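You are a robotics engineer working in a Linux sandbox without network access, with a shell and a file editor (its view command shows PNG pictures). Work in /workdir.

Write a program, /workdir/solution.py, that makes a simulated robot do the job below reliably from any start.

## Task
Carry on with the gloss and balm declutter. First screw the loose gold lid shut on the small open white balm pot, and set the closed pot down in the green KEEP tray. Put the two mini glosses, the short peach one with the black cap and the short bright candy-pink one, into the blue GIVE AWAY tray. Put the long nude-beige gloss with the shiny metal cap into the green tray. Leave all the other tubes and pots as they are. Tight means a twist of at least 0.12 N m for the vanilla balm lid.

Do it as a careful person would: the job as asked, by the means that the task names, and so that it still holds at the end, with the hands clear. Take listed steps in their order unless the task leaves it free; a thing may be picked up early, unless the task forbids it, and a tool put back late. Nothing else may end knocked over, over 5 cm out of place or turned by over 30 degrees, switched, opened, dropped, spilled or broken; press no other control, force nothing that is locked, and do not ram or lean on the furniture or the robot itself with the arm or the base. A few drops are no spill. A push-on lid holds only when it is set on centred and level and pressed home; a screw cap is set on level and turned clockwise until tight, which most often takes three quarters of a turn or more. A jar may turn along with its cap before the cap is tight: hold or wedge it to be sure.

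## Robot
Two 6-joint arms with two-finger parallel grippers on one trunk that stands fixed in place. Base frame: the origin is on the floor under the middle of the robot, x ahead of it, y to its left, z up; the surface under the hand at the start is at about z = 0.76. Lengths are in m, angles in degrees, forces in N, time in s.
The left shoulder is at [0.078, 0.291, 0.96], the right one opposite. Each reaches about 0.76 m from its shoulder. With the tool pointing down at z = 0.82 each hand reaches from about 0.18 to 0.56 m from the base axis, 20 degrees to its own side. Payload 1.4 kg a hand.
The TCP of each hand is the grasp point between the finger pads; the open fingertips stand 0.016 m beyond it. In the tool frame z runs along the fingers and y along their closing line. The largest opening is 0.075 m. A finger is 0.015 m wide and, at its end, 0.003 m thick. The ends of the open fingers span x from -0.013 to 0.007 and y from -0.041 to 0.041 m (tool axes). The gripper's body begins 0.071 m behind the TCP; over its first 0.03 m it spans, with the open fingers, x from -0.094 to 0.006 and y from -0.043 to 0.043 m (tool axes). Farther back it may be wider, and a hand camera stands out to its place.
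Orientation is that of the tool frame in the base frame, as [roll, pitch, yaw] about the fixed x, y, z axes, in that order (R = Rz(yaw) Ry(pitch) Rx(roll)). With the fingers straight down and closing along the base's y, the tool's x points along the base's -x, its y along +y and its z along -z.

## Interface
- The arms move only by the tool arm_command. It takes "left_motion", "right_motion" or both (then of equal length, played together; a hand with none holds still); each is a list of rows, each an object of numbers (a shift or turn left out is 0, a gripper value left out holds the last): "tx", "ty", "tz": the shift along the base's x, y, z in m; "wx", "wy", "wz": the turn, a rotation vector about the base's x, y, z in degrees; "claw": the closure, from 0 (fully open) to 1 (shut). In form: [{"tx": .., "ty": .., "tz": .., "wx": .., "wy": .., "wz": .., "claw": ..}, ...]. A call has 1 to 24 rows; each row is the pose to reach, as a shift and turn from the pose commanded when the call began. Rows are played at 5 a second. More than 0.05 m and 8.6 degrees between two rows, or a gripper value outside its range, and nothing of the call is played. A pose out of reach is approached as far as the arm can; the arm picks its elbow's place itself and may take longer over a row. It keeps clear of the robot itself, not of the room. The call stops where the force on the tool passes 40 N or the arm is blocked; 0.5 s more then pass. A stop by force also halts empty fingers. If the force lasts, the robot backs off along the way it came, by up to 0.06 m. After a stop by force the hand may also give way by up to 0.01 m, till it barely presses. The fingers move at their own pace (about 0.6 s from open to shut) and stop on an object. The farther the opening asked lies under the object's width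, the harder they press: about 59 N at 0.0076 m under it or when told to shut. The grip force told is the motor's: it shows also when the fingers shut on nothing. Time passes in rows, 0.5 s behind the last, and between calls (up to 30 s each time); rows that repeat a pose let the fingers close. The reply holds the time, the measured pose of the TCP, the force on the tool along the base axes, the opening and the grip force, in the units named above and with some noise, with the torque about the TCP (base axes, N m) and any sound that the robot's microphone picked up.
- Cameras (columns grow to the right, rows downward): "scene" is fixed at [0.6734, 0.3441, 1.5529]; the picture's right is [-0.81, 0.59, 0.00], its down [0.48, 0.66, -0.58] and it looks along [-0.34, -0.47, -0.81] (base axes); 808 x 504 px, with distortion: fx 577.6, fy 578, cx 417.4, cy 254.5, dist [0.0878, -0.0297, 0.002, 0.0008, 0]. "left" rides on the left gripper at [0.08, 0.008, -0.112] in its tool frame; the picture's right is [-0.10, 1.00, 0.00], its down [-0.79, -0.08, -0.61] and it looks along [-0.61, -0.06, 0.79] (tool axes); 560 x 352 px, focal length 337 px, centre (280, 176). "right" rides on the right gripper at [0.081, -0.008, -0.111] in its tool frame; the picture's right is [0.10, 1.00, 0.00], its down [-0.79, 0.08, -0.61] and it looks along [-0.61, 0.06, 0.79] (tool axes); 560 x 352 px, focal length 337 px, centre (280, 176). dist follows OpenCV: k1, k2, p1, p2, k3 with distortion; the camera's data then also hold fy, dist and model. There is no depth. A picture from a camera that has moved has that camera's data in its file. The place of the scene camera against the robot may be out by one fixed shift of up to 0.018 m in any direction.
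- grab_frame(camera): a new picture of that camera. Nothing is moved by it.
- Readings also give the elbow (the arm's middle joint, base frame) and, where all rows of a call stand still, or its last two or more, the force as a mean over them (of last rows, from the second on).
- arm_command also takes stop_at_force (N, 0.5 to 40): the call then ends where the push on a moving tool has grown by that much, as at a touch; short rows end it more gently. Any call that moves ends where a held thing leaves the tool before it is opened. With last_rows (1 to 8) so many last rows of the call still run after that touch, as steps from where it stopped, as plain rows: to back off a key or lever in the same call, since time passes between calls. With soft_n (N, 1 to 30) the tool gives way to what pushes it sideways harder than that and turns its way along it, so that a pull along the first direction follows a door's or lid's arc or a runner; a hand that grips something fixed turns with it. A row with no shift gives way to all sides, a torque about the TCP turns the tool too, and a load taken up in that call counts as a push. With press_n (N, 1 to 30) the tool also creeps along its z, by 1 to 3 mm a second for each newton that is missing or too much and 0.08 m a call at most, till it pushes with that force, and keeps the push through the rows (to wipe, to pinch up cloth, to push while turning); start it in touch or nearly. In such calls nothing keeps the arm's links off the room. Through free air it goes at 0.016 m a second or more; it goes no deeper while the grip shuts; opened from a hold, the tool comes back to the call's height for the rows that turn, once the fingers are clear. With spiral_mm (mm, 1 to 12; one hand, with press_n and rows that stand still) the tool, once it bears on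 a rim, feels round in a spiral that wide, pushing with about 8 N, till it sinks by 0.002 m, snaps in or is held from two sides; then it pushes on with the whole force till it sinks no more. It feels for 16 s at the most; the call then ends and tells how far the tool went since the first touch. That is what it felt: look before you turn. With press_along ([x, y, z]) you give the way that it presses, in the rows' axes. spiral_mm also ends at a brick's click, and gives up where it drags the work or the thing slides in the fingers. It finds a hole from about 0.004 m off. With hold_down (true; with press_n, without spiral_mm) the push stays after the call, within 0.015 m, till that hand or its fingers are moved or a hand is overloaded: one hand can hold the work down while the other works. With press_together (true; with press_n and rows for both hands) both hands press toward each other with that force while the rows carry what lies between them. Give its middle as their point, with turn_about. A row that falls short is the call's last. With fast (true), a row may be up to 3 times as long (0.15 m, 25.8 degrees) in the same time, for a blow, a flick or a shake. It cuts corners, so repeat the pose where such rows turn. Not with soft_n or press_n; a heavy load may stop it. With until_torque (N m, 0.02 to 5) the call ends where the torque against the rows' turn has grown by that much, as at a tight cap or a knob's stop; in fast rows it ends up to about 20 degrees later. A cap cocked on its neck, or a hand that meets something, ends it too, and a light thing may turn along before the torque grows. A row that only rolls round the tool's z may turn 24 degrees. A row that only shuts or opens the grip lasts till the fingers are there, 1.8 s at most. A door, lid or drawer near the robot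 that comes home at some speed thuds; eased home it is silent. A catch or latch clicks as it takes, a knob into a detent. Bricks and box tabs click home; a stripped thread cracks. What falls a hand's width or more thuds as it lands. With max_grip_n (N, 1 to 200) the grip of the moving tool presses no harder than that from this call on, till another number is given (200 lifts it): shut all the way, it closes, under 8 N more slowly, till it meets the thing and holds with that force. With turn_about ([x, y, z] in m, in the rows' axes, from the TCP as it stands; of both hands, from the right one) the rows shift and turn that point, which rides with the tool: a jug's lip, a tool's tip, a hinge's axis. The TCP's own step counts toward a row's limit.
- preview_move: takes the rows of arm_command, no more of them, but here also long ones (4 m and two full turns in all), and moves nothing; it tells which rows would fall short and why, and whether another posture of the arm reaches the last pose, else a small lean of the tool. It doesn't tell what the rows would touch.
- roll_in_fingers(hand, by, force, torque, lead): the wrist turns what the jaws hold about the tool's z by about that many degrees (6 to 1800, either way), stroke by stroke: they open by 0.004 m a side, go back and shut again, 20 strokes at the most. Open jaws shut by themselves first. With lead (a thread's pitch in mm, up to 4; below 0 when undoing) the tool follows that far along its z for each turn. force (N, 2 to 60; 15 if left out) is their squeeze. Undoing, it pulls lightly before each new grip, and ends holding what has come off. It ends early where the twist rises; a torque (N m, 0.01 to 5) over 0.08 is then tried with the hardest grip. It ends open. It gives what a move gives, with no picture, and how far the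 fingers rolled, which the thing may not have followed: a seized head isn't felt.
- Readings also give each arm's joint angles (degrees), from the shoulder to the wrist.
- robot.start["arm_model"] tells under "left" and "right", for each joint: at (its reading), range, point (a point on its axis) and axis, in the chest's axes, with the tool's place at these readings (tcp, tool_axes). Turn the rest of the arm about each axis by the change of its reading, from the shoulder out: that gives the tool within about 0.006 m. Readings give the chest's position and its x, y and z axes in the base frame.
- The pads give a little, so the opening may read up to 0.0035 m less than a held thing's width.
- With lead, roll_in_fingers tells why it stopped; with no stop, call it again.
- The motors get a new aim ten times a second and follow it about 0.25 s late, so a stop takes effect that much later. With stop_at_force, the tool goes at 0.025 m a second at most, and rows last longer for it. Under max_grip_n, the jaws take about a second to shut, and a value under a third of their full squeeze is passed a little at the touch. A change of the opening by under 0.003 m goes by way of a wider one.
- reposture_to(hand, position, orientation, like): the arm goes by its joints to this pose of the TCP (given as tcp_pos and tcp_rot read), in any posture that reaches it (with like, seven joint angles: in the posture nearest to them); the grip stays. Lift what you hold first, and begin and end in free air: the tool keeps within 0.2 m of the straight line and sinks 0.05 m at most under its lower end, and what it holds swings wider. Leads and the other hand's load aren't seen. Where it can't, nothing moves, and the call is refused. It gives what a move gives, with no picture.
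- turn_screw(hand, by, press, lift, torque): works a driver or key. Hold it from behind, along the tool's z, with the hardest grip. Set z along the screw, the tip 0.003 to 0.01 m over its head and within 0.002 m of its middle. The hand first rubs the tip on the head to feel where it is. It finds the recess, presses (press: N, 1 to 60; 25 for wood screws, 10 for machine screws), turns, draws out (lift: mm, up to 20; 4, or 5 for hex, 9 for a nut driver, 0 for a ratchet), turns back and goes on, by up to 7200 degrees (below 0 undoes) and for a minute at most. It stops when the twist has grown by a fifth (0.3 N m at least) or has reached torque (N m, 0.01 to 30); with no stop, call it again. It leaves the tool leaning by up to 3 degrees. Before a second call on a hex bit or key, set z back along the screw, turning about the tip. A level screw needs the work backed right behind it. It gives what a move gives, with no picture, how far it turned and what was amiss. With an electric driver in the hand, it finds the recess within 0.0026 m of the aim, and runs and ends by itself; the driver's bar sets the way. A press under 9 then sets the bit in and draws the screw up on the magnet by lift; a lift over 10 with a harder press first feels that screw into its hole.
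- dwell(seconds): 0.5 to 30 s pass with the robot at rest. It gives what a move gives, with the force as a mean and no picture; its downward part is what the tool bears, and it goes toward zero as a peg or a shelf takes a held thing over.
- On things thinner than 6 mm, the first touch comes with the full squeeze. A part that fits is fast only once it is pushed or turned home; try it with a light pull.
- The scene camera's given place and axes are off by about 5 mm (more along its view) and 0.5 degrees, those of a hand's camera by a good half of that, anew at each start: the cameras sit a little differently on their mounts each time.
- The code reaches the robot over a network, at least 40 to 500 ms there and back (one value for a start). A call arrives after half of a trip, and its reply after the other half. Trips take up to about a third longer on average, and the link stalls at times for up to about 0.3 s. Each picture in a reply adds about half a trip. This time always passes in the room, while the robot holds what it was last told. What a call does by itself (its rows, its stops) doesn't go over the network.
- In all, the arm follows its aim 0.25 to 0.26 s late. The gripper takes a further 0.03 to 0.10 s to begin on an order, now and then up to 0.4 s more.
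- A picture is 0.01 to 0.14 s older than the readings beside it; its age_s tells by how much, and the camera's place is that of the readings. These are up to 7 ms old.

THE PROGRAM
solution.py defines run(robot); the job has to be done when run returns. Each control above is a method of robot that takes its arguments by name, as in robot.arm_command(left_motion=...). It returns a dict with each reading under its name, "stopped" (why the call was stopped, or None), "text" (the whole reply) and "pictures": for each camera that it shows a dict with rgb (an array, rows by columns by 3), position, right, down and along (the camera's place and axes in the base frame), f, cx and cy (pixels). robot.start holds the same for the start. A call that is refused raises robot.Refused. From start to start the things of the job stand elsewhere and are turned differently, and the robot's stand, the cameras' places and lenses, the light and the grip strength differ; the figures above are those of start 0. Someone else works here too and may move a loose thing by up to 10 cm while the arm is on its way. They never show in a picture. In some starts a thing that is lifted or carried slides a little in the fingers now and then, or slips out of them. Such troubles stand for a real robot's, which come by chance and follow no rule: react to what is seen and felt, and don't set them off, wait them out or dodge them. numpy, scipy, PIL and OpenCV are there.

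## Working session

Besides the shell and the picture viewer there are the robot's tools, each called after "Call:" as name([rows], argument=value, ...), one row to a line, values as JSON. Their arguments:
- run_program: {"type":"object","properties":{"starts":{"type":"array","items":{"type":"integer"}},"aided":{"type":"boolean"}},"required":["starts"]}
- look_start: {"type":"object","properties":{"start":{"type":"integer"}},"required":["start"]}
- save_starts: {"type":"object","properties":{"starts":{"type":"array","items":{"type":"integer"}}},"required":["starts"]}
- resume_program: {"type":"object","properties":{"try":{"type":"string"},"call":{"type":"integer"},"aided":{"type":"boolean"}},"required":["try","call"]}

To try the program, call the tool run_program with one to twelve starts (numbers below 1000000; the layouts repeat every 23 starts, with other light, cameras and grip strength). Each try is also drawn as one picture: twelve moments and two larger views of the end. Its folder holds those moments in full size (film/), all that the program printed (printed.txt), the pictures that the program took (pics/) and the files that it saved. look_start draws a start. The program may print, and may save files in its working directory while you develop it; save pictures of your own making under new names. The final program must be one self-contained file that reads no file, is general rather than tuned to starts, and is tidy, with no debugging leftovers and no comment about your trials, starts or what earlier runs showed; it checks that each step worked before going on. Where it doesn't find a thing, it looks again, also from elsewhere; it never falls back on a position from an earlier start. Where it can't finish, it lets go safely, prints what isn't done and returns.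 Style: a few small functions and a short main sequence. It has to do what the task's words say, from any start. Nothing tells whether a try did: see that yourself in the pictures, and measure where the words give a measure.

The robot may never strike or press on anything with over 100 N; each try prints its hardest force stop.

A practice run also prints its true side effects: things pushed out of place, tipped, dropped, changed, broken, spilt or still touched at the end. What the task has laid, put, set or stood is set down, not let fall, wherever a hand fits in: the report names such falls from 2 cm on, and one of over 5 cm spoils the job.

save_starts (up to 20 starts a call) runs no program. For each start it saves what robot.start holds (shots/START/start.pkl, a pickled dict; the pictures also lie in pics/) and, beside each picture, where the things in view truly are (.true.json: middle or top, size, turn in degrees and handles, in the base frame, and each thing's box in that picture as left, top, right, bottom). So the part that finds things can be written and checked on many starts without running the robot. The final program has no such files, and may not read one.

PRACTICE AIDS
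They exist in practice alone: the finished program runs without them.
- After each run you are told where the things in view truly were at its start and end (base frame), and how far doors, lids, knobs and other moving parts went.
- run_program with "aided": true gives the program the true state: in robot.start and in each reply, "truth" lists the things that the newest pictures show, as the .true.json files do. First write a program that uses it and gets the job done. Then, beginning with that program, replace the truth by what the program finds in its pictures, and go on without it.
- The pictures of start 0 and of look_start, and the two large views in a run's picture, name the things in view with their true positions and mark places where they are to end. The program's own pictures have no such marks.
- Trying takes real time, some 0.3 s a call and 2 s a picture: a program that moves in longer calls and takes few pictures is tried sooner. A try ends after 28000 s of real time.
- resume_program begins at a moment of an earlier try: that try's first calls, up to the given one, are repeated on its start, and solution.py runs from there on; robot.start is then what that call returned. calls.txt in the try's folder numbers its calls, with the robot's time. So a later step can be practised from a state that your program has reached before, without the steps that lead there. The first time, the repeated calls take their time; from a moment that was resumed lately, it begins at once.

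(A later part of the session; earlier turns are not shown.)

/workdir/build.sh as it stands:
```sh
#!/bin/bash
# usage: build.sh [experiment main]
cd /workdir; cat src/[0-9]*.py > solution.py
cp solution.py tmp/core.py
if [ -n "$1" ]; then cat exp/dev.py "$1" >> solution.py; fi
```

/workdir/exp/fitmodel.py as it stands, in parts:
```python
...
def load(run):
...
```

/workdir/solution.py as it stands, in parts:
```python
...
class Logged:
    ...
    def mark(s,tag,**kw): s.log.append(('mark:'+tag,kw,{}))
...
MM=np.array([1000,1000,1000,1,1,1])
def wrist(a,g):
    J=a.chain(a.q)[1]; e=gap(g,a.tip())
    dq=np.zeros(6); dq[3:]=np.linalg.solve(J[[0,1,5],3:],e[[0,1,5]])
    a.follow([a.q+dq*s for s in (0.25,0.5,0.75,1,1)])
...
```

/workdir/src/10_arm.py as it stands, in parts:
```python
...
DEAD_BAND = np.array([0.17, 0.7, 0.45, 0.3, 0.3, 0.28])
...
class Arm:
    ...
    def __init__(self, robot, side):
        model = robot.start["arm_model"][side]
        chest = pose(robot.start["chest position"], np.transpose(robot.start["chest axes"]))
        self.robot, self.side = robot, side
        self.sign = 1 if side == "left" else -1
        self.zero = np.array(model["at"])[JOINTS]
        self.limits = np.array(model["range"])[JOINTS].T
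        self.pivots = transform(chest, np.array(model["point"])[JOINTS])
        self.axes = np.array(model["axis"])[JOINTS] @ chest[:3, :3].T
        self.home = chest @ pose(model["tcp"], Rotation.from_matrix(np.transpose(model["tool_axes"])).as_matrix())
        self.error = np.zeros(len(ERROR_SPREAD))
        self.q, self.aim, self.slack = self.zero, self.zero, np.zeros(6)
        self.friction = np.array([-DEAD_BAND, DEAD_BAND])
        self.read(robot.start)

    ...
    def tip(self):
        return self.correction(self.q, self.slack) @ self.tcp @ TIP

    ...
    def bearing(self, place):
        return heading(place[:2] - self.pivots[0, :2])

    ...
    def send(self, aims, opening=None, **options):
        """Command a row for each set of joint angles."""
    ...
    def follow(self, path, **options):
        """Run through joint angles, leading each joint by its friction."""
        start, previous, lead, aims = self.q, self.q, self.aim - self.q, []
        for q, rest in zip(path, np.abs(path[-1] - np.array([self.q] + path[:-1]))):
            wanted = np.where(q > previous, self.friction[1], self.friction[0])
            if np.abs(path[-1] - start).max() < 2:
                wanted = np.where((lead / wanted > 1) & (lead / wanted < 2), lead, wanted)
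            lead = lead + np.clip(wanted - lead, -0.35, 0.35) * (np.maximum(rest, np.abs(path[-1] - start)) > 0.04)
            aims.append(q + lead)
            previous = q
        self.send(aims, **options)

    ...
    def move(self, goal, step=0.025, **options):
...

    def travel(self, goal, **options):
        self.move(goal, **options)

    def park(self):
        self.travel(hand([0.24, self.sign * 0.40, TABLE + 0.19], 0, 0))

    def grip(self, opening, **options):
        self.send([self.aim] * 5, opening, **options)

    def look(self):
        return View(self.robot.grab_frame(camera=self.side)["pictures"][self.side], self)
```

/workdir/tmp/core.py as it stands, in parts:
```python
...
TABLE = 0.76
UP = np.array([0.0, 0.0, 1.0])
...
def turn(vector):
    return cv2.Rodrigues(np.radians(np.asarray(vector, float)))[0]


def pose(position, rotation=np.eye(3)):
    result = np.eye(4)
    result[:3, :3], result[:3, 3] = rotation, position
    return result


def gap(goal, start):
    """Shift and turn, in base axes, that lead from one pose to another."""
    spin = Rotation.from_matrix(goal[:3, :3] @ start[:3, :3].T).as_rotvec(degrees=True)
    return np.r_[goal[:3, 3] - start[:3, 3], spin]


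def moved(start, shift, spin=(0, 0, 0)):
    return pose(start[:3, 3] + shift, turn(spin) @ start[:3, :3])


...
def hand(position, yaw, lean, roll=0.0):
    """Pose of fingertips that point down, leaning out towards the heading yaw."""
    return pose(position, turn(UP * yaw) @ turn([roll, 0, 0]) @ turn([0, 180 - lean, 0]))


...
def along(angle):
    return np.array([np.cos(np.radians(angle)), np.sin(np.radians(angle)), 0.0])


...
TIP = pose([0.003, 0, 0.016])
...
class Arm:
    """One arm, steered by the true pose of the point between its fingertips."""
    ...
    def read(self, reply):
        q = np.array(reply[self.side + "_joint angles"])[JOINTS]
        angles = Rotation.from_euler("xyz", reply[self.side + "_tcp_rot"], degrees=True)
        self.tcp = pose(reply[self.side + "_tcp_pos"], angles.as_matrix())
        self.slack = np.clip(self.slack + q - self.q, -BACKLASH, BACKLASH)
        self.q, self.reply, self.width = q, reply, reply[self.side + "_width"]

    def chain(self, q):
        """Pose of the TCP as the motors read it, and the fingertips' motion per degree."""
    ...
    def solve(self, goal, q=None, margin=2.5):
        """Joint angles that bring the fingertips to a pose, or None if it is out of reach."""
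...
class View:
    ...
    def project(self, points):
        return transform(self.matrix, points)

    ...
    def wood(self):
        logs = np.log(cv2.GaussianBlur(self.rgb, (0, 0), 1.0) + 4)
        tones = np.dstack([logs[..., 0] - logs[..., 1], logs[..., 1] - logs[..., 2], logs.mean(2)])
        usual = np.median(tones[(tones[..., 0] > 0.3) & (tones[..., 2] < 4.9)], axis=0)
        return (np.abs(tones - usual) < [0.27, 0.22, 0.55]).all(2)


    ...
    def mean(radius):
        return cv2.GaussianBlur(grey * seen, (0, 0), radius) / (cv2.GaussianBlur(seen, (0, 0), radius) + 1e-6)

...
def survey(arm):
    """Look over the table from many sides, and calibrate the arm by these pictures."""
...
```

```bash
cd /workdir; cat > tmp/a.py <<'E'
import sys,pickle,time; sys.path.insert(0,'tmp')
from core import *
np.set_printoptions(precision=2,suppress=True,linewidth=200,formatter={'float':lambda x:'%5.2f'%x})
class R: pass
def ikread(a,T):
    q=a.q.copy()
    for i in range(8):
        t,J=a.chain(q); q=q+np.linalg.solve(J,gap(T@TIP,t@TIP))
    return q
for run,h in [('007_start13','left')]:
  log=pickle.load(open(f'runs/{run}/log.pkl','rb'))
  r=R(); r.start=log[0][2]; a=Arm(r,h); cmd=a.tcp.copy(); c0=a.q; n=0
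  for name,kw,rep in log[1:]:
    if name=='arm_command' and h+'_motion' in kw:
        row=kw[h+'_motion'][-1]; q0=a.q; t0=a.tcp
        cmd=moved(cmd,[row[k] for k in ('tx','ty','tz')],[row[k] for k in ('wx','wy','wz')]); a.read(rep)
        c=ikread(a,cmd); q=a.q
        n+=1
        if 1<n<27 and np.abs(c-c0).max()<8: print('%2d'%len(kw[h+'_motion']),'dc',(c-c0)[:5],'dq',(q-q0)[:5],'c-q',(c-q)[:5],gap(a.tcp,t0)[:3]*1000)
        c0=c
E
python3 tmp/a.py
```

```text
 8 dc [ 0.32  1.33  5.42 -6.45 -0.26] dq [ 0.50  1.20  5.00 -6.10 -0.10] c-q [ 0.10  0.75  0.18 -0.35 -0.58] [-2.70 -3.90 -30.80]
 6 dc [-0.02 -0.34 -0.82  0.31 -0.09] dq [-0.20  0.30 -0.50  0.20 -0.60] c-q [ 0.28  0.11 -0.15 -0.24 -0.07] [ 0.30 -0.80 -0.20]
 6 dc [-0.57 -1.02  0.76 -0.22  0.77] dq [-0.20  0.00  0.10 -0.20  0.50] c-q [-0.09 -0.90  0.52 -0.25  0.19] [ 2.00  2.50  0.40]
 6 dc [ 0.02 -0.09 -0.19 -0.14 -0.22] dq [ 0.10 -0.10  0.10 -0.10  0.00] c-q [-0.17 -0.90  0.23 -0.29 -0.03] [-0.20 -0.20 -0.20]
 6 dc [ 0.41  2.31  2.23 -2.82  0.39] dq [ 0.20  0.70  2.10 -2.90  0.40] c-q [ 0.04  0.71  0.37 -0.21 -0.04] [-0.60 -1.20 -14.50]
 7 dc [-0.31  3.83  3.27 -6.15  0.01] dq [-0.50  2.40  2.80 -5.20  0.20] c-q [-0.06  0.56  0.49 -0.59  0.13] [ 2.80  4.30 -27.70]
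 5 dc [-0.00  0.00 -0.00 -0.20 -1.06] dq [ 0.00  0.00  0.30 -0.60 -0.40] c-q [-0.06  0.56  0.19 -0.19 -0.52] [-0.30 -1.00 -1.20]
 5 dc [-0.00  0.00 -0.00 -0.38 -0.41] dq [ 0.00  0.00  0.00  0.00 -0.50] c-q [-0.06  0.56  0.19 -0.57 -0.43] [-0.40 -1.60 -0.10]
 5 dc [ 0.00 -0.00  0.00 -0.16  0.56] dq [ 0.00  0.10  0.00 -0.40  0.20] c-q [-0.06  0.46  0.19 -0.33 -0.08] [ 1.60  0.30  0.10]
 6 dc [ 0.37  1.47  1.27 -1.91  0.79] dq [ 0.20  1.30  0.90 -1.60  0.60] c-q [ 0.11  0.63  0.56 -0.63  0.11] [-1.30  0.10 -12.70]
 7 dc [ 0.09  3.46  4.38 -6.30 -0.59] dq [ 0.20  2.00  4.10 -6.20 -0.10] c-q [ 0.10  0.63  0.12 -0.06 -0.28] [-0.70 -2.10 -30.40]
 6 dc [-0.02  0.06 -0.77  0.56  0.63] dq [ 0.00  0.20 -0.50  0.30  0.10] c-q [ 0.08  0.49 -0.15  0.20  0.25] [ 1.10  0.30  0.90]
 6 dc [-0.02 -1.40  0.54 -0.68 -0.03] dq [ 0.10 -0.20  0.50 -0.20  0.30] c-q [-0.04 -0.71 -0.11 -0.27 -0.07] [-1.20  0.30 -0.80]
 6 dc [-0.30  0.02 -0.53  0.72 -0.53] dq [-0.20  0.00 -0.10  0.10 -0.40] c-q [-0.14 -0.69 -0.54  0.34 -0.20] [ 0.30  0.90  0.30]
 6 dc [-0.16  2.57  2.46 -3.52 -0.27] dq [-0.10  1.00  1.70 -2.80 -0.30] c-q [-0.20  0.88  0.22 -0.38 -0.17] [-0.70 -0.40 -13.50]
 7 dc [ 0.31  0.82  6.02 -6.55  0.52] dq [ 0.40  0.10  6.10 -6.40  0.20] c-q [ 0.20  0.88  0.52 -0.69  0.12] [-2.70 -3.20 -26.50]
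 5 dc [ 0.00  0.00 -0.00 -0.16  0.00] dq [ 0.10  0.40  0.10 -0.10  0.00] c-q [ 0.10  0.48  0.42 -0.76  0.13] [-0.50  0.20 -4.10]
 5 dc [ 0.00 -0.00  0.00  0.02  0.02] dq [ 0.00  0.10 -0.10  0.00  0.00] c-q [ 0.10  0.38  0.52 -0.73  0.15] [-0.30  0.20 -0.90]
 5 dc [ 0.00  0.00 -0.00 -0.13  0.00] dq [ 0.00  0.00  0.00  0.00  0.00] c-q [ 0.10  0.38  0.52 -0.87  0.15] [ 0.00  0.00 -0.20]
 6 dc [-0.36  0.78  2.02 -2.51  0.02] dq [-0.30  0.70  1.60 -2.30  0.10] c-q [ 0.04  0.46  0.94 -1.08  0.07] [ 1.50  1.70 -12.10]
```

```bash
cd /workdir; cat > exp/e2.py <<'E'
def fix(a,g,m):
    J=a.chain(a.q)[1]; e=gap(g,a.tip())
    W=1/np.array([0.0002,0.0002,0.0005,0.7,0.7,0.7])
    sq=[np.array([.3]*6),np.array([.1,.05,.12,.4,.4,.4]),np.array([.1,.05,.12,.4,.4,.4])][m]
    dq=np.linalg.lstsq(np.vstack([J*W[:,None],np.diag(1/sq)]),np.r_[e*W,np.zeros(6)],rcond=None)[0]
    lead=a.aim-a.q; sg=np.sign(dq)
    want=np.where(sg*lead<[0.55,0.55,0.2][m]*DEAD_BAND,sg*[0.55,0.55,0.2][m]*DEAD_BAND,lead)
    big=np.linalg.norm(J[:3]*dq,axis=0)>0.0002
    d=(dq+(want-lead))*big
    a0=a.aim; a.send([a0+d*s for s in (0.3,0.7,1,1)])
@logged
def run(robot):
    arms={s:Arm(robot,s) for s in ['left','right']}
    rng=np.random.default_rng(0)
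    for a in arms.values(): a.park()
    res={0:[],1:[],2:[]}
    for s,a in arms.items():
        for k in range(18):
            p=np.array([rng.uniform(0.48,0.55),a.sign*rng.uniform(0.0,0.15),0.83]); y=a.bearing(p)+rng.uniform(-30,30); lean=rng.uniform(27,34)
            a.move(hand(p+UP*0.03,y,lean)); g=hand(p,y,lean); E=[]
            a.move(g,step=0.005); E.append(gap(a.tip(),g))
            for i in range(8):
                fix(a,g,k%3)
                E.append(gap(a.tip(),g))
            res[k%3].append(E)
        a.park()
    for m in res:
        E=np.array(res[m])*MM
        ok=(np.linalg.norm(E[...,:2],axis=2)<0.7)&(np.abs(E[...,2])<1.2)
        print(m,'xy',np.sqrt((E[...,:2]**2).sum(2).mean(0)),'z',np.sqrt((E[...,2]**2).mean(0)),'rot',np.sqrt((E[...,3:]**2).sum(2).mean(0))[-1],'first',np.where(ok.any(1),ok.argmax(1),9))
E
./build.sh exp/e2.py
```

```text
(no output)
```

Call:
run_program(starts=[13], aided=true)

```text
start 13: the program ran to its end; ended at 702 s after 364 calls; force stops 0; side effects: none; picture: runs/008_start13/film.png
truly, at the start (base frame, m): vanilla balm pot middle [0.478, 0.041, 0.768], turned -144.0 degrees; keep tray top [0.331, -0.088, 0.764], turned 104.0 degrees; peach mini lip gloss middle [0.59, 0.163, 0.767], turned -39.0 degrees; give away tray middle [0.352, 0.268, 0.774], turned -90.0 degrees; pink mini lip gloss middle [0.601, 0.154, 0.766], turned -39.0 degrees; nude lip gloss middle [0.529, -0.165, 0.767], turned -174.0 degrees; keep tray middle [0.331, -0.088, 0.774], turned 104.0 degrees; vanilla balm lid middle [0.52, -0.04, 0.764], turned -90.0 degrees; nude lip gloss wand middle [0.531, -0.184, 0.767], turned -174.0 degrees; peach mini lip gloss wand middle [0.6, 0.175, 0.767], turned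 -39.0 degrees; dusty rose lip gloss middle [0.619, 0.153, 0.767], turned -40.0 degrees; pink mini lip gloss wand middle [0.609, 0.163, 0.766], turned -39.0 degrees; plum lip gloss middle [0.627, 0.139, 0.767], turned -40.0 degrees; pearl lip oil middle [0.636, 0.108, 0.769], turned -40.0 degrees; slim lilac lip gloss middle [0.641, 0.136, 0.765], turned -41.0 degrees; dusty rose lip gloss wand middle [0.63, 0.166, 0.767], turned -40.0 degrees
truly, at the end (base frame, m): vanilla balm pot middle [0.478, 0.041, 0.768], turned -144.0 degrees; keep tray top [0.331, -0.088, 0.764], turned 104.0 degrees; peach mini lip gloss middle [0.59, 0.163, 0.767], turned -39.0 degrees; give away tray middle [0.352, 0.268, 0.774], turned -90.0 degrees; pink mini lip gloss middle [0.601, 0.154, 0.766], turned -39.0 degrees; nude lip gloss middle [0.529, -0.165, 0.767], turned -174.0 degrees; keep tray middle [0.331, -0.088, 0.774], turned 104.0 degrees; glass of water middle [0.5, -0.55, 0.806], turned -90.0 degrees; swatch tile middle [0.58, 0.455, 0.763], turned -87.0 degrees; nude lip gloss wand middle [0.531, -0.184, 0.767], turned -174.0 degrees; makeup brush middle [0.56, -0.44, 0.776], turned -10.0 degrees
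0 xy [1.29 1.47 1.9  1.64 1.1  1.47 1.26 1.33 0.9 ] z [1.18 1.57 1.27 1.75 0.78 1.13 1.03 1.17 0.7 ] rot 0.35197141235797297 first [4 9 2 9 2 5 0 6 0 9 8 0]
1 xy [1.51 1.48 1.48 1.02 0.83 0.97 1.31 1.43 0.8 ] z [0.97 2.17 0.99 0.93 0.49 0.54 1.22 1.26 1.04] rot 0.43803193756532394 first [2 1 7 5 2 5 8 7 5 0 3 3]
2 xy [2.3  1.06 1.02 1.01 1.09 1.55 2.11 1.33 1.05] z [4.48 2.53 2.05 1.94 1.64 2.35 2.64 0.83 1.2 ] rot 0.4817614984447209 first [0 9 7 5 4 0 6 0 9 9 1 1]
```

```bash
cd /workdir; python3 - <<'E'
s=open('src/10_arm.py').read()
s=s.replace('''    def travel(self''','''    def settle(self, goal, sideways=0.0007, upright=0.0012):
        """Creep to a pose against the joints' friction, mostly with the wrist."""
        weights = 1 / np.array([0.0002, 0.0002, 0.0005, 0.7, 0.7, 0.7])
        for _ in range(14):
            miss = gap(goal, self.tip())
            if np.linalg.norm(miss[:2]) < sideways and abs(miss[2]) < upright:
                return
            jacobian = self.chain(self.q)[1]
            system = np.vstack([jacobian * weights[:, None], np.diag([10, 20, 8, 2.5, 2.5, 2.5])])
            step = np.linalg.lstsq(system, np.r_[miss * weights, np.zeros(6)], rcond=None)[0]
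            step *= np.linalg.norm(jacobian[:3] * step, axis=0) > 0.0002
            step += np.sign(step) * np.maximum(0, 0.55 * DEAD_BAND - np.sign(step) * (self.aim - self.q))
            self.send([self.aim + step * share for share in (0.3, 0.7, 1, 1)])

    def travel(self''')
s=s.replace("self.friction[1], self.friction[0]","DEAD_BAND, -DEAD_BAND").replace("        self.friction = np.array([-DEAD_BAND, DEAD_BAND])\n","")
open('src/10_arm.py','w').write(s)
E
cat > src/40_things.py <<'E'
# ---------------------------------------------------------------- finding things

RING = np.array([along(angle) for angle in range(0, 360, 10)])


def disc(radius, *heights):
    return np.vstack([RING * radius + UP * height for height in heights])


def covered(sums, pixels):
    """Sum of a score over the convex hull of some pixels, from its sums along the rows."""
    start = cv2.convexHull(np.float32(pixels))[:, 0].astype(float)
    edge = np.roll(start, 1, axis=0) - start
    top, height = start[:, 1].min(), np.ptp(start[:, 1])
    rows = top + height * (np.arange(48) + 0.5) / 48
    share = (rows[:, None] - start[:, 1]) / (edge[:, 1] + 1e-9)
    columns = np.where((share >= 0) & (share <= 1), start[:, 0] + share * edge[:, 0], np.nan)
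    left, right = (map_coordinates(sums, [rows, side(columns, axis=1) - 0.5], order=1, mode="nearest")
                   for side in (np.nanmin, np.nanmax))
    return (right - left).mean() * height


E
cat > exp/lidlib.py <<'E'
def notwood(v):
    w=np.median(v.rgb[v.wood()],axis=0); n=v.rgb/w
    s=np.clip((n[...,1]-0.55*n[...,0]-0.85)/0.35,-1,1)
    return s
def fit_round(v,shape,guess,z=TABLE):
    sums=np.cumsum(notwood(v),axis=1)
    f=lambda x:-covered(sums,v.project(shape+np.r_[x/1000,z]))
    g=np.array(guess[:2])*1000
    x=min((g+[i,j] for i in range(-20,21,5) for j in range(-20,21,5)),key=f)
    r=minimize(f,x,method='Nelder-Mead',options=dict(initial_simplex=x+[[0,0],[3,0],[0,3]],xatol=0.03,fatol=0.05))
    return np.r_[r.x/1000,z]
LID=disc(0.0195,0,0.009); POT=np.vstack([disc(0.019,0,0.009),disc(0.0175,0.017)])
def lean_for(a,places,spin=0):
    for lean in range(10,41,2):
        if all(a.solve(hand(p+UP*h,a.bearing(p)+y,lean),margin=6) is not None for p in places for h in (0,0.04) for y in (-spin,0,spin)): return lean
def look_round(a,shape,p,yaw,lean):
    for back,h in [(0.0,0.04),(0.0,0.035)]:
        a.move(hand(p+UP*h+along(yaw)*back,yaw,lean)); v=a.look(); p=fit_round(v,shape,p); print('fit',p*1000)
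    return p
def brief(a):
    r=a.reply; s=a.side
    return 'F %s T %s w %.4f %s'%(r[s+'_force'],r[s+'_torque'],a.width,r['stopped'] or '')
def extra(a):
    return [l for l in a.reply['text'].split('\n') if not any(l.startswith(k) for k in ('left_','right_','chest','time'))]
E
cat exp/lidlib.py > tmp/e.py; cat >> tmp/e.py <<'E'
@logged
def run(robot):
    arms={s:Arm(robot,s) for s in ['left','right']}
    T=robot.truth
    lid=np.array(T['vanilla balm lid']['centre']); pot=np.array(T['vanilla balm pot']['centre']); lid[2]=pot[2]=TABLE
    for a in arms.values(): a.park()
    a=arms['right']; survey(a); robot.mark('calib',side='right',error=a.error)
    lean=lean_for(a,[lid,pot],30); print('lean',lean)
    pot=look_round(a,POT,pot,a.bearing(pot),lean)
    yaw=a.bearing(lid); lid=look_round(a,LID,lid,yaw,lean)
    g=hand(lid+UP*(0.0025+0.003*np.sin(np.radians(lean))),yaw,lean)
    a.move(moved(g,UP*0.012),step=0.006,opening=0.055); a.settle(moved(g,UP*0.012),0.001,0.002); a.move(g,step=0.003); a.settle(g); print('at',gap(a.tip(),g)*MM); a.look()
    a.grip(0); v=a.look(); print(brief(a))
    p=fit_round(v,LID,lid); held=np.linalg.inv(a.tip())@pose(p); print('lid moved',(p-lid)*1000,'held',held[:3,3]*1000)
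    a.move(moved(a.tip(),UP*0.035),step=0.006); a.look(); print(brief(a),T['vanilla balm lid'])
    spin=a.bearing(pot)+30-yaw
    at=lambda h,s: pose(pot+UP*h,turn(UP*s))@np.linalg.inv(held)
    a.move(at(0.035,spin)); a.look(); a.move(at(0.021,spin),step=0.004); a.settle(at(0.0205,spin),0.0005); a.look()
    print('hover',gap(a.tip(),at(0.0205,spin))*MM,T['vanilla balm lid'],T['vanilla balm pot'])
    for h in [0.016,0.012,0.008]:
        a.move(at(h,spin),step=0.002); print(h,((a.tip()@held)[:3,3]-pot)*1000,brief(a),extra(a))
    a.look(); print(T['vanilla balm lid'],T['vanilla balm pot'])
    pickle.dump((a.error,a.aim,held,pot,spin),open('state.pkl','wb'))
    print(len(robot.log))
E
./build.sh tmp/e.py
```

```text
(no output)
```

Call:
run_program(starts=[3], aided=true)

```text
start 3: the program ran to its end; ended at 101 s after 53 calls; force stops 0; side effects: balm vanilla/cap is still touched; picture: runs/009_start3/film.png
truly, at the start (base frame, m): vanilla balm pot middle [0.459, -0.032, 0.768], turned 163.0 degrees; keep tray top [0.277, -0.16, 0.764], turned -73.0 degrees; peach mini lip gloss middle [0.59, 0.113, 0.767], turned -39.0 degrees; give away tray middle [0.341, 0.133, 0.774], turned -39.0 degrees; pink mini lip gloss middle [0.601, 0.103, 0.766], turned -39.0 degrees; nude lip gloss middle [0.529, -0.215, 0.767], turned -174.0 degrees; keep tray middle [0.277, -0.16, 0.774], turned -73.0 degrees; vanilla balm lid middle [0.52, -0.09, 0.764], turned -90.0 degrees; nude lip gloss wand middle [0.531, -0.234, 0.767], turned -174.0 degrees; clear lip gloss middle [0.604, -0.202, 0.767], turned 176.0 degrees; clear lip gloss wand middle [0.603, -0.221, 0.767], turned 176.0 degrees; slim cherry lipstick middle [0.62, -0.096,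 0.766], turned -22.0 degrees; coral lip gloss wand middle [0.619, -0.214, 0.767], turned -4.0 degrees; coral lip gloss middle [0.617, -0.232, 0.767], turned -4.0 degrees; slim cherry lipstick cap middle [0.638, -0.051, 0.766], turned -22.0 degrees; peach mini lip gloss wand middle [0.6, 0.125, 0.767], turned -39.0 degrees
truly, at the end (base frame, m): vanilla balm pot middle [0.459, -0.032, 0.768], turned 163.0 degrees; keep tray top [0.277, -0.16, 0.764], turned -73.0 degrees; peach mini lip gloss middle [0.59, 0.113, 0.767], turned -39.0 degrees; give away tray middle [0.341, 0.133, 0.774], turned -39.0 degrees; pink mini lip gloss middle [0.601, 0.103, 0.766], turned -39.0 degrees; nude lip gloss middle [0.529, -0.215, 0.767], turned -174.0 degrees; keep tray middle [0.277, -0.16, 0.774], turned -73.0 degrees; vanilla balm lid middle [0.461, -0.031, 0.781], turned -50.0 degrees; slim cherry lipstick middle [0.62, -0.096, 0.766], turned -22.0 degrees; slim cherry lipstick cap middle [0.638, -0.051, 0.766], turned -22.0 degrees; pearl lip oil middle [0.636, 0.058, 0.769], turned -40.0 degrees; plum lip gloss middle [0.627, 0.089, 0.767], turned -40.0 degrees; dusty rose lip gloss middle [0.619, 0.103, 0.767], turned -40.0 degrees; slim lilac lip gloss middle [0.641, 0.086, 0.765], turned -41.0 degrees; pink mini lip gloss wand middle [0.609, 0.113, 0.766], turned -39.0 degrees; peach mini lip gloss wand middle [0.6, 0.125, 0.767], turned -39.0 degrees
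lean 10
fit [450.73 -29.33 760.  ]
fit [451.46 -29.1  760.  ]
fit [512.95 -87.48 760.  ]
fit [512.92 -86.93 760.  ]
at [ 0.38  0.56 -0.16 -0.03  0.1  -0.16]
F [0.2, 0.2, 0.1] T [-0.02, 0.0, 0.02] w 0.0372 
lid moved [2.1  0.93 0.  ] held [ 1.52 -0.15  5.2 ]
F [4.3, 2.4, -0.3] T [-0.01, -0.02, 0.07] w 0.0372  {'name': 'vanilla balm lid', 'centre': [0.52, -0.09, 0.798], 'size': [0.039, 0.039, 0.009], 'yaw': -90.0, 'tilt': 0, 'foot_top_z': [0.793, 0.802]}
hover [ 0.    0.4  -0.42  0.06 -0.26  0.28] {'name': 'vanilla balm lid', 'centre': [0.459, -0.032, 0.786], 'size': [0.039, 0.039, 0.009], 'yaw': -50.0, 'tilt': 0, 'foot_top_z': [0.781, 0.79]} {'name': 'vanilla balm pot', 'centre': [0.459, -0.032, 0.768], 'size': [0.038, 0.038, 0.017], 'yaw': 163.0, 'tilt': 0, 'foot_top_z': [0.76, 0.777]}
0.016 [ 2.75  2.33 18.5 ] F [-2.3, -2.0, 1.2] T [0.01, 0.0, 0.01] w 0.0372  ["right joints allow a turn about the tool's z of: [150.0, -90.0]"]
0.012 [ 1.28  1.75 15.22] F [5.1, 3.1, 4.1] T [-0.06, 0.13, 0.05] w 0.0372  ["right joints allow a turn about the tool's z of: [150.0, -90.0]"]
0.008 [ 1.61  0.93 14.72] F [3.9, 2.6, 4.8] T [-0.06, 0.19, 0.01] w 0.0372  ["right joints allow a turn about the tool's z of: [150.0, -90.0]"]
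{'name': 'vanilla balm lid', 'centre': [0.461, -0.031, 0.781], 'size': [0.039, 0.039, 0.009], 'yaw': -50.0, 'tilt': 1, 'foot_top_z': [0.777, 0.786]} {'name': 'vanilla balm pot', 'centre': [0.459, -0.032, 0.768], 'size': [0.038, 0.038, 0.017], 'yaw': 163.0, 'tilt': 1, 'foot_top_z': [0.76, 0.777]}
55
```

```bash
cd /workdir; ls; ls src exp tmp runs; cat build.sh; cat src/00_head.py src/10_arm.py
```

```text
build.sh
exp
pics
runs
shots
solution.py
src
start0
tmp
tools_montage.py
exp:
ba.py
dev.py
e1.py
e2.py
fitmodel.py
kin.py
lib0.py
lib1.py
lidlib.py

runs:
003_start0
004_start0
004_start10
005_start0
006_start13
006_start3
007_start13
008_start13
009_start3

src:
00_head.py
10_arm.py
20_view.py
30_calib.py
40_things.py

tmp:
a.py
b.py
core.py
e.py
m.png
m0.png
m1.png
m2.png
m3.png
reach.py
stiff.py
track.py
#!/bin/bash
# usage: build.sh [experiment main]
cd /workdir; cat src/[0-9]*.py > solution.py
cp solution.py tmp/core.py
if [ -n "$1" ]; then cat exp/dev.py "$1" >> solution.py; fi
"""Gloss and balm declutter.

Each arm first measures its own errors from the wood grain that its hand camera sees.
Every thing is then found by colour and shape, looked at from close by, gripped with the
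fingertips and carried low over the table. Lengths are in m and angles in degrees.
"""
from itertools import combinations

import cv2
import numpy as np
from scipy.ndimage import map_coordinates
from scipy.optimize import least_squares, minimize
from scipy.spatial.transform import Rotation

TABLE = 0.76
UP = np.array([0.0, 0.0, 1.0])


class Setback(Exception):
    """A step did not work and may be tried again."""


# ---------------------------------------------------------------- geometry

def turn(vector):
    return cv2.Rodrigues(np.radians(np.asarray(vector, float)))[0]


def pose(position, rotation=np.eye(3)):
    result = np.eye(4)
    result[:3, :3], result[:3, 3] = rotation, position
    return result


def gap(goal, start):
    """Shift and turn, in base axes, that lead from one pose to another."""
    spin = Rotation.from_matrix(goal[:3, :3] @ start[:3, :3].T).as_rotvec(degrees=True)
    return np.r_[goal[:3, 3] - start[:3, 3], spin]


def moved(start, shift, spin=(0, 0, 0)):
    return pose(start[:3, 3] + shift, turn(spin) @ start[:3, :3])


def transform(matrix, points):
    """Apply a pose, a homography or a camera matrix to rows of points."""
    result = points @ matrix[:, :-1].T + matrix[:, -1]
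    return result[..., :-1] / result[..., -1:]


def hand(position, yaw, lean, roll=0.0):
    """Pose of fingertips that point down, leaning out towards the heading yaw."""
    return pose(position, turn(UP * yaw) @ turn([roll, 0, 0]) @ turn([0, 180 - lean, 0]))


def heading(vector):
    return np.degrees(np.arctan2(vector[1], vector[0]))


def along(angle):
    return np.array([np.cos(np.radians(angle)), np.sin(np.radians(angle)), 0.0])


# ---------------------------------------------------------------- arms

OPENING = 0.075
TIP = pose([0.003, 0, 0.016])
JOINTS = [0, 1, 3, 4, 5, 6]
STIFFNESS = np.radians([80, 80, 80, 10, 10, 10])
DEAD_BAND = np.array([0.17, 0.7, 0.45, 0.3, 0.3, 0.28])
BACKLASH = np.array([0.14, 0.02, 0.02, 0.02, 0.08, 0.05])
# Spread of the errors: joint zeros, sag under weight, base height and tilt, camera mount.
ERROR_SPREAD = np.r_[0.01, 1, 1, 2, 2, 2, 0.01, 1, 1, 3, 3, 0.01, 0.003, 0.5, 0.5, [0.003] * 3, [0.4] * 3]


class Arm:
    """One arm, steered by the true pose of the point between its fingertips."""

    def __init__(self, robot, side):
        model = robot.start["arm_model"][side]
        chest = pose(robot.start["chest position"], np.transpose(robot.start["chest axes"]))
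        self.robot, self.side = robot, side
        self.sign = 1 if side == "left" else -1
        self.zero = np.array(model["at"])[JOINTS]
        self.limits = np.array(model["range"])[JOINTS].T
        self.pivots = transform(chest, np.array(model["point"])[JOINTS])
        self.axes = np.array(model["axis"])[JOINTS] @ chest[:3, :3].T
        self.home = chest @ pose(model["tcp"], Rotation.from_matrix(np.transpose(model["tool_axes"])).as_matrix())
        self.error = np.zeros(len(ERROR_SPREAD))
        self.q, self.aim, self.slack = self.zero, self.zero, np.zeros(6)
        self.read(robot.start)

    def read(self, reply):
        q = np.array(reply[self.side + "_joint angles"])[JOINTS]
        angles = Rotation.from_euler("xyz", reply[self.side + "_tcp_rot"], degrees=True)
        self.tcp = pose(reply[self.side + "_tcp_pos"], angles.as_matrix())
        self.slack = np.clip(self.slack + q - self.q, -BACKLASH, BACKLASH)
        self.q, self.reply, self.width = q, reply, reply[self.side + "_width"]

    def chain(self, q):
        """Pose of the TCP as the motors read it, and the fingertips' motion per degree."""
        frame, pivots, axes = np.eye(4), [], []
        for pivot, axis, angle in zip(self.pivots, self.axes, q - self.zero):
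            pivots.append(transform(frame, pivot))
            axes.append(frame[:3, :3] @ axis)
            rotation = turn(axis * angle)
            frame = frame @ pose(pivot - rotation @ pivot, rotation)
        tcp = frame @ self.home
        levers = np.cross(axes, (tcp @ TIP)[:3, 3] - np.array(pivots))
        return tcp, np.vstack([np.radians(levers.T), np.transpose(axes)])

    def correction(self, q, slack):
        """Transform from where the hand is read to where it truly is."""
        tcp, jacobian = self.chain(q)
        centre = tcp[:3, :3] @ [-0.045, 0, -0.14]
        weight = np.degrees(jacobian[2]) + np.cross(jacobian[3:].T, centre)[:, 2]
        true_q = q + self.error[:6] + self.error[6:12] * weight - slack
        tilt = turn([*self.error[13:15], 0])
        base = pose(self.pivots[0] - tilt @ self.pivots[0] + UP * self.error[12], tilt)
        return base @ self.chain(true_q)[0] @ np.linalg.inv(tcp)

    def tip(self):
        return self.correction(self.q, self.slack) @ self.tcp @ TIP

    def solve(self, goal, q=None, margin=2.5):
        """Joint angles that bring the fingertips to a pose, or None if it is out of reach."""
        q = self.q if q is None else q
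        rounding = np.linalg.inv(self.chain(self.q)[0]) @ self.tcp
        for _ in range(25):
            tcp, jacobian = self.chain(q)
            miss = gap(goal, self.correction(q, self.slack) @ tcp @ rounding @ TIP)
            if np.abs(miss[:3]).max() < 5e-5 and np.abs(miss[3:]).max() < 0.02:
                return q
            step = np.linalg.lstsq(jacobian, miss, rcond=None)[0]
            q = np.clip(q + step / max(1, np.abs(step).max() / 25), self.limits[0] + margin, self.limits[1] - margin)
        return None

    def bearing(self, place):
        return heading(place[:2] - self.pivots[0, :2])

    def distance(self, place):
        return np.linalg.norm(place[:2] - self.pivots[0, :2])

    def send(self, aims, opening=None, **options):
        """Command a row for each set of joint angles."""
        start = self.chain(self.aim)[0]
        rows = [dict(zip(["tx", "ty", "tz", "wx", "wy", "wz"], gap(self.chain(aim)[0], start).tolist())) for aim in aims]
        if opening is not None:
            rows = [dict(row, claw=float(np.clip(1 - opening / OPENING, 0, 1))) for row in rows]
        self.read(self.robot.arm_command(**{self.side + "_motion": rows}, **options))
        self.aim = aims[-1]

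    def follow(self, path, **options):
        """Run through joint angles, leading each joint by its friction."""
        start, previous, lead, aims = self.q, self.q, self.aim - self.q, []
        for q, rest in zip(path, np.abs(path[-1] - np.array([self.q] + path[:-1]))):
            wanted = np.where(q > previous, DEAD_BAND, -DEAD_BAND)
            if np.abs(path[-1] - start).max() < 2:
                wanted = np.where((lead / wanted > 1) & (lead / wanted < 2), lead, wanted)
            lead = lead + np.clip(wanted - lead, -0.35, 0.35) * (np.maximum(rest, np.abs(path[-1] - start)) > 0.04)
            aims.append(q + lead)
            previous = q
        self.send(aims, **options)

    def line(self, start, goal, q, step):
        """Joint angles along a straight way, easing in and out, or None if a part is out of reach."""
        way = gap(goal, start)
        count = int(np.clip(max(np.linalg.norm(way[:3]) / step, np.linalg.norm(way[3:]) / 5) + 2, 6, 24))
        path = [q]
        for share in 0.5 - 0.5 * np.cos(np.pi * np.arange(1, count + 1) / count):
            path.append(self.solve(moved(start, way[:3] * share, way[3:] * share), path[-1]))
            if path[-1] is None:
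                return None
        return path[1:]

    def move(self, goal, step=0.025, **options):
        start = self.tip()
        way = gap(goal, start)
        legs = int(max(np.linalg.norm(way[:3]) / 0.55, np.linalg.norm(way[3:]) / 110)) + 1
        for share in np.arange(1, legs + 1) / legs:
            path = self.line(self.tip(), moved(start, way[:3] * share, way[3:] * share), self.q, step)
            if path is None:
                raise Setback("a pose is out of reach")
            self.follow(path, **options)

    def settle(self, goal, sideways=0.0007, upright=0.0012):
        """Creep to a pose against the joints' friction, mostly with the wrist."""
        weights = 1 / np.array([0.0002, 0.0002, 0.0005, 0.7, 0.7, 0.7])
        for _ in range(14):
            miss = gap(goal, self.tip())
            if np.linalg.norm(miss[:2]) < sideways and abs(miss[2]) < upright:
                return
            jacobian = self.chain(self.q)[1]
            system = np.vstack([jacobian * weights[:, None], np.diag([10, 20, 8, 2.5, 2.5, 2.5])])
            step = np.linalg.lstsq(system, np.r_[miss * weights, np.zeros(6)], rcond=None)[0]
            step *= np.linalg.norm(jacobian[:3] * step, axis=0) > 0.0002
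            step += np.sign(step) * np.maximum(0, 0.55 * DEAD_BAND - np.sign(step) * (self.aim - self.q))
            self.send([self.aim + step * share for share in (0.3, 0.7, 1, 1)])

    def travel(self, goal, **options):
        self.move(goal, **options)

    def park(self):
        self.travel(hand([0.24, self.sign * 0.40, TABLE + 0.19], 0, 0))

    def grip(self, opening, **options):
        self.send([self.aim] * 5, opening, **options)

    def look(self):
        return View(self.robot.grab_frame(camera=self.side)["pictures"][self.side], self)
```

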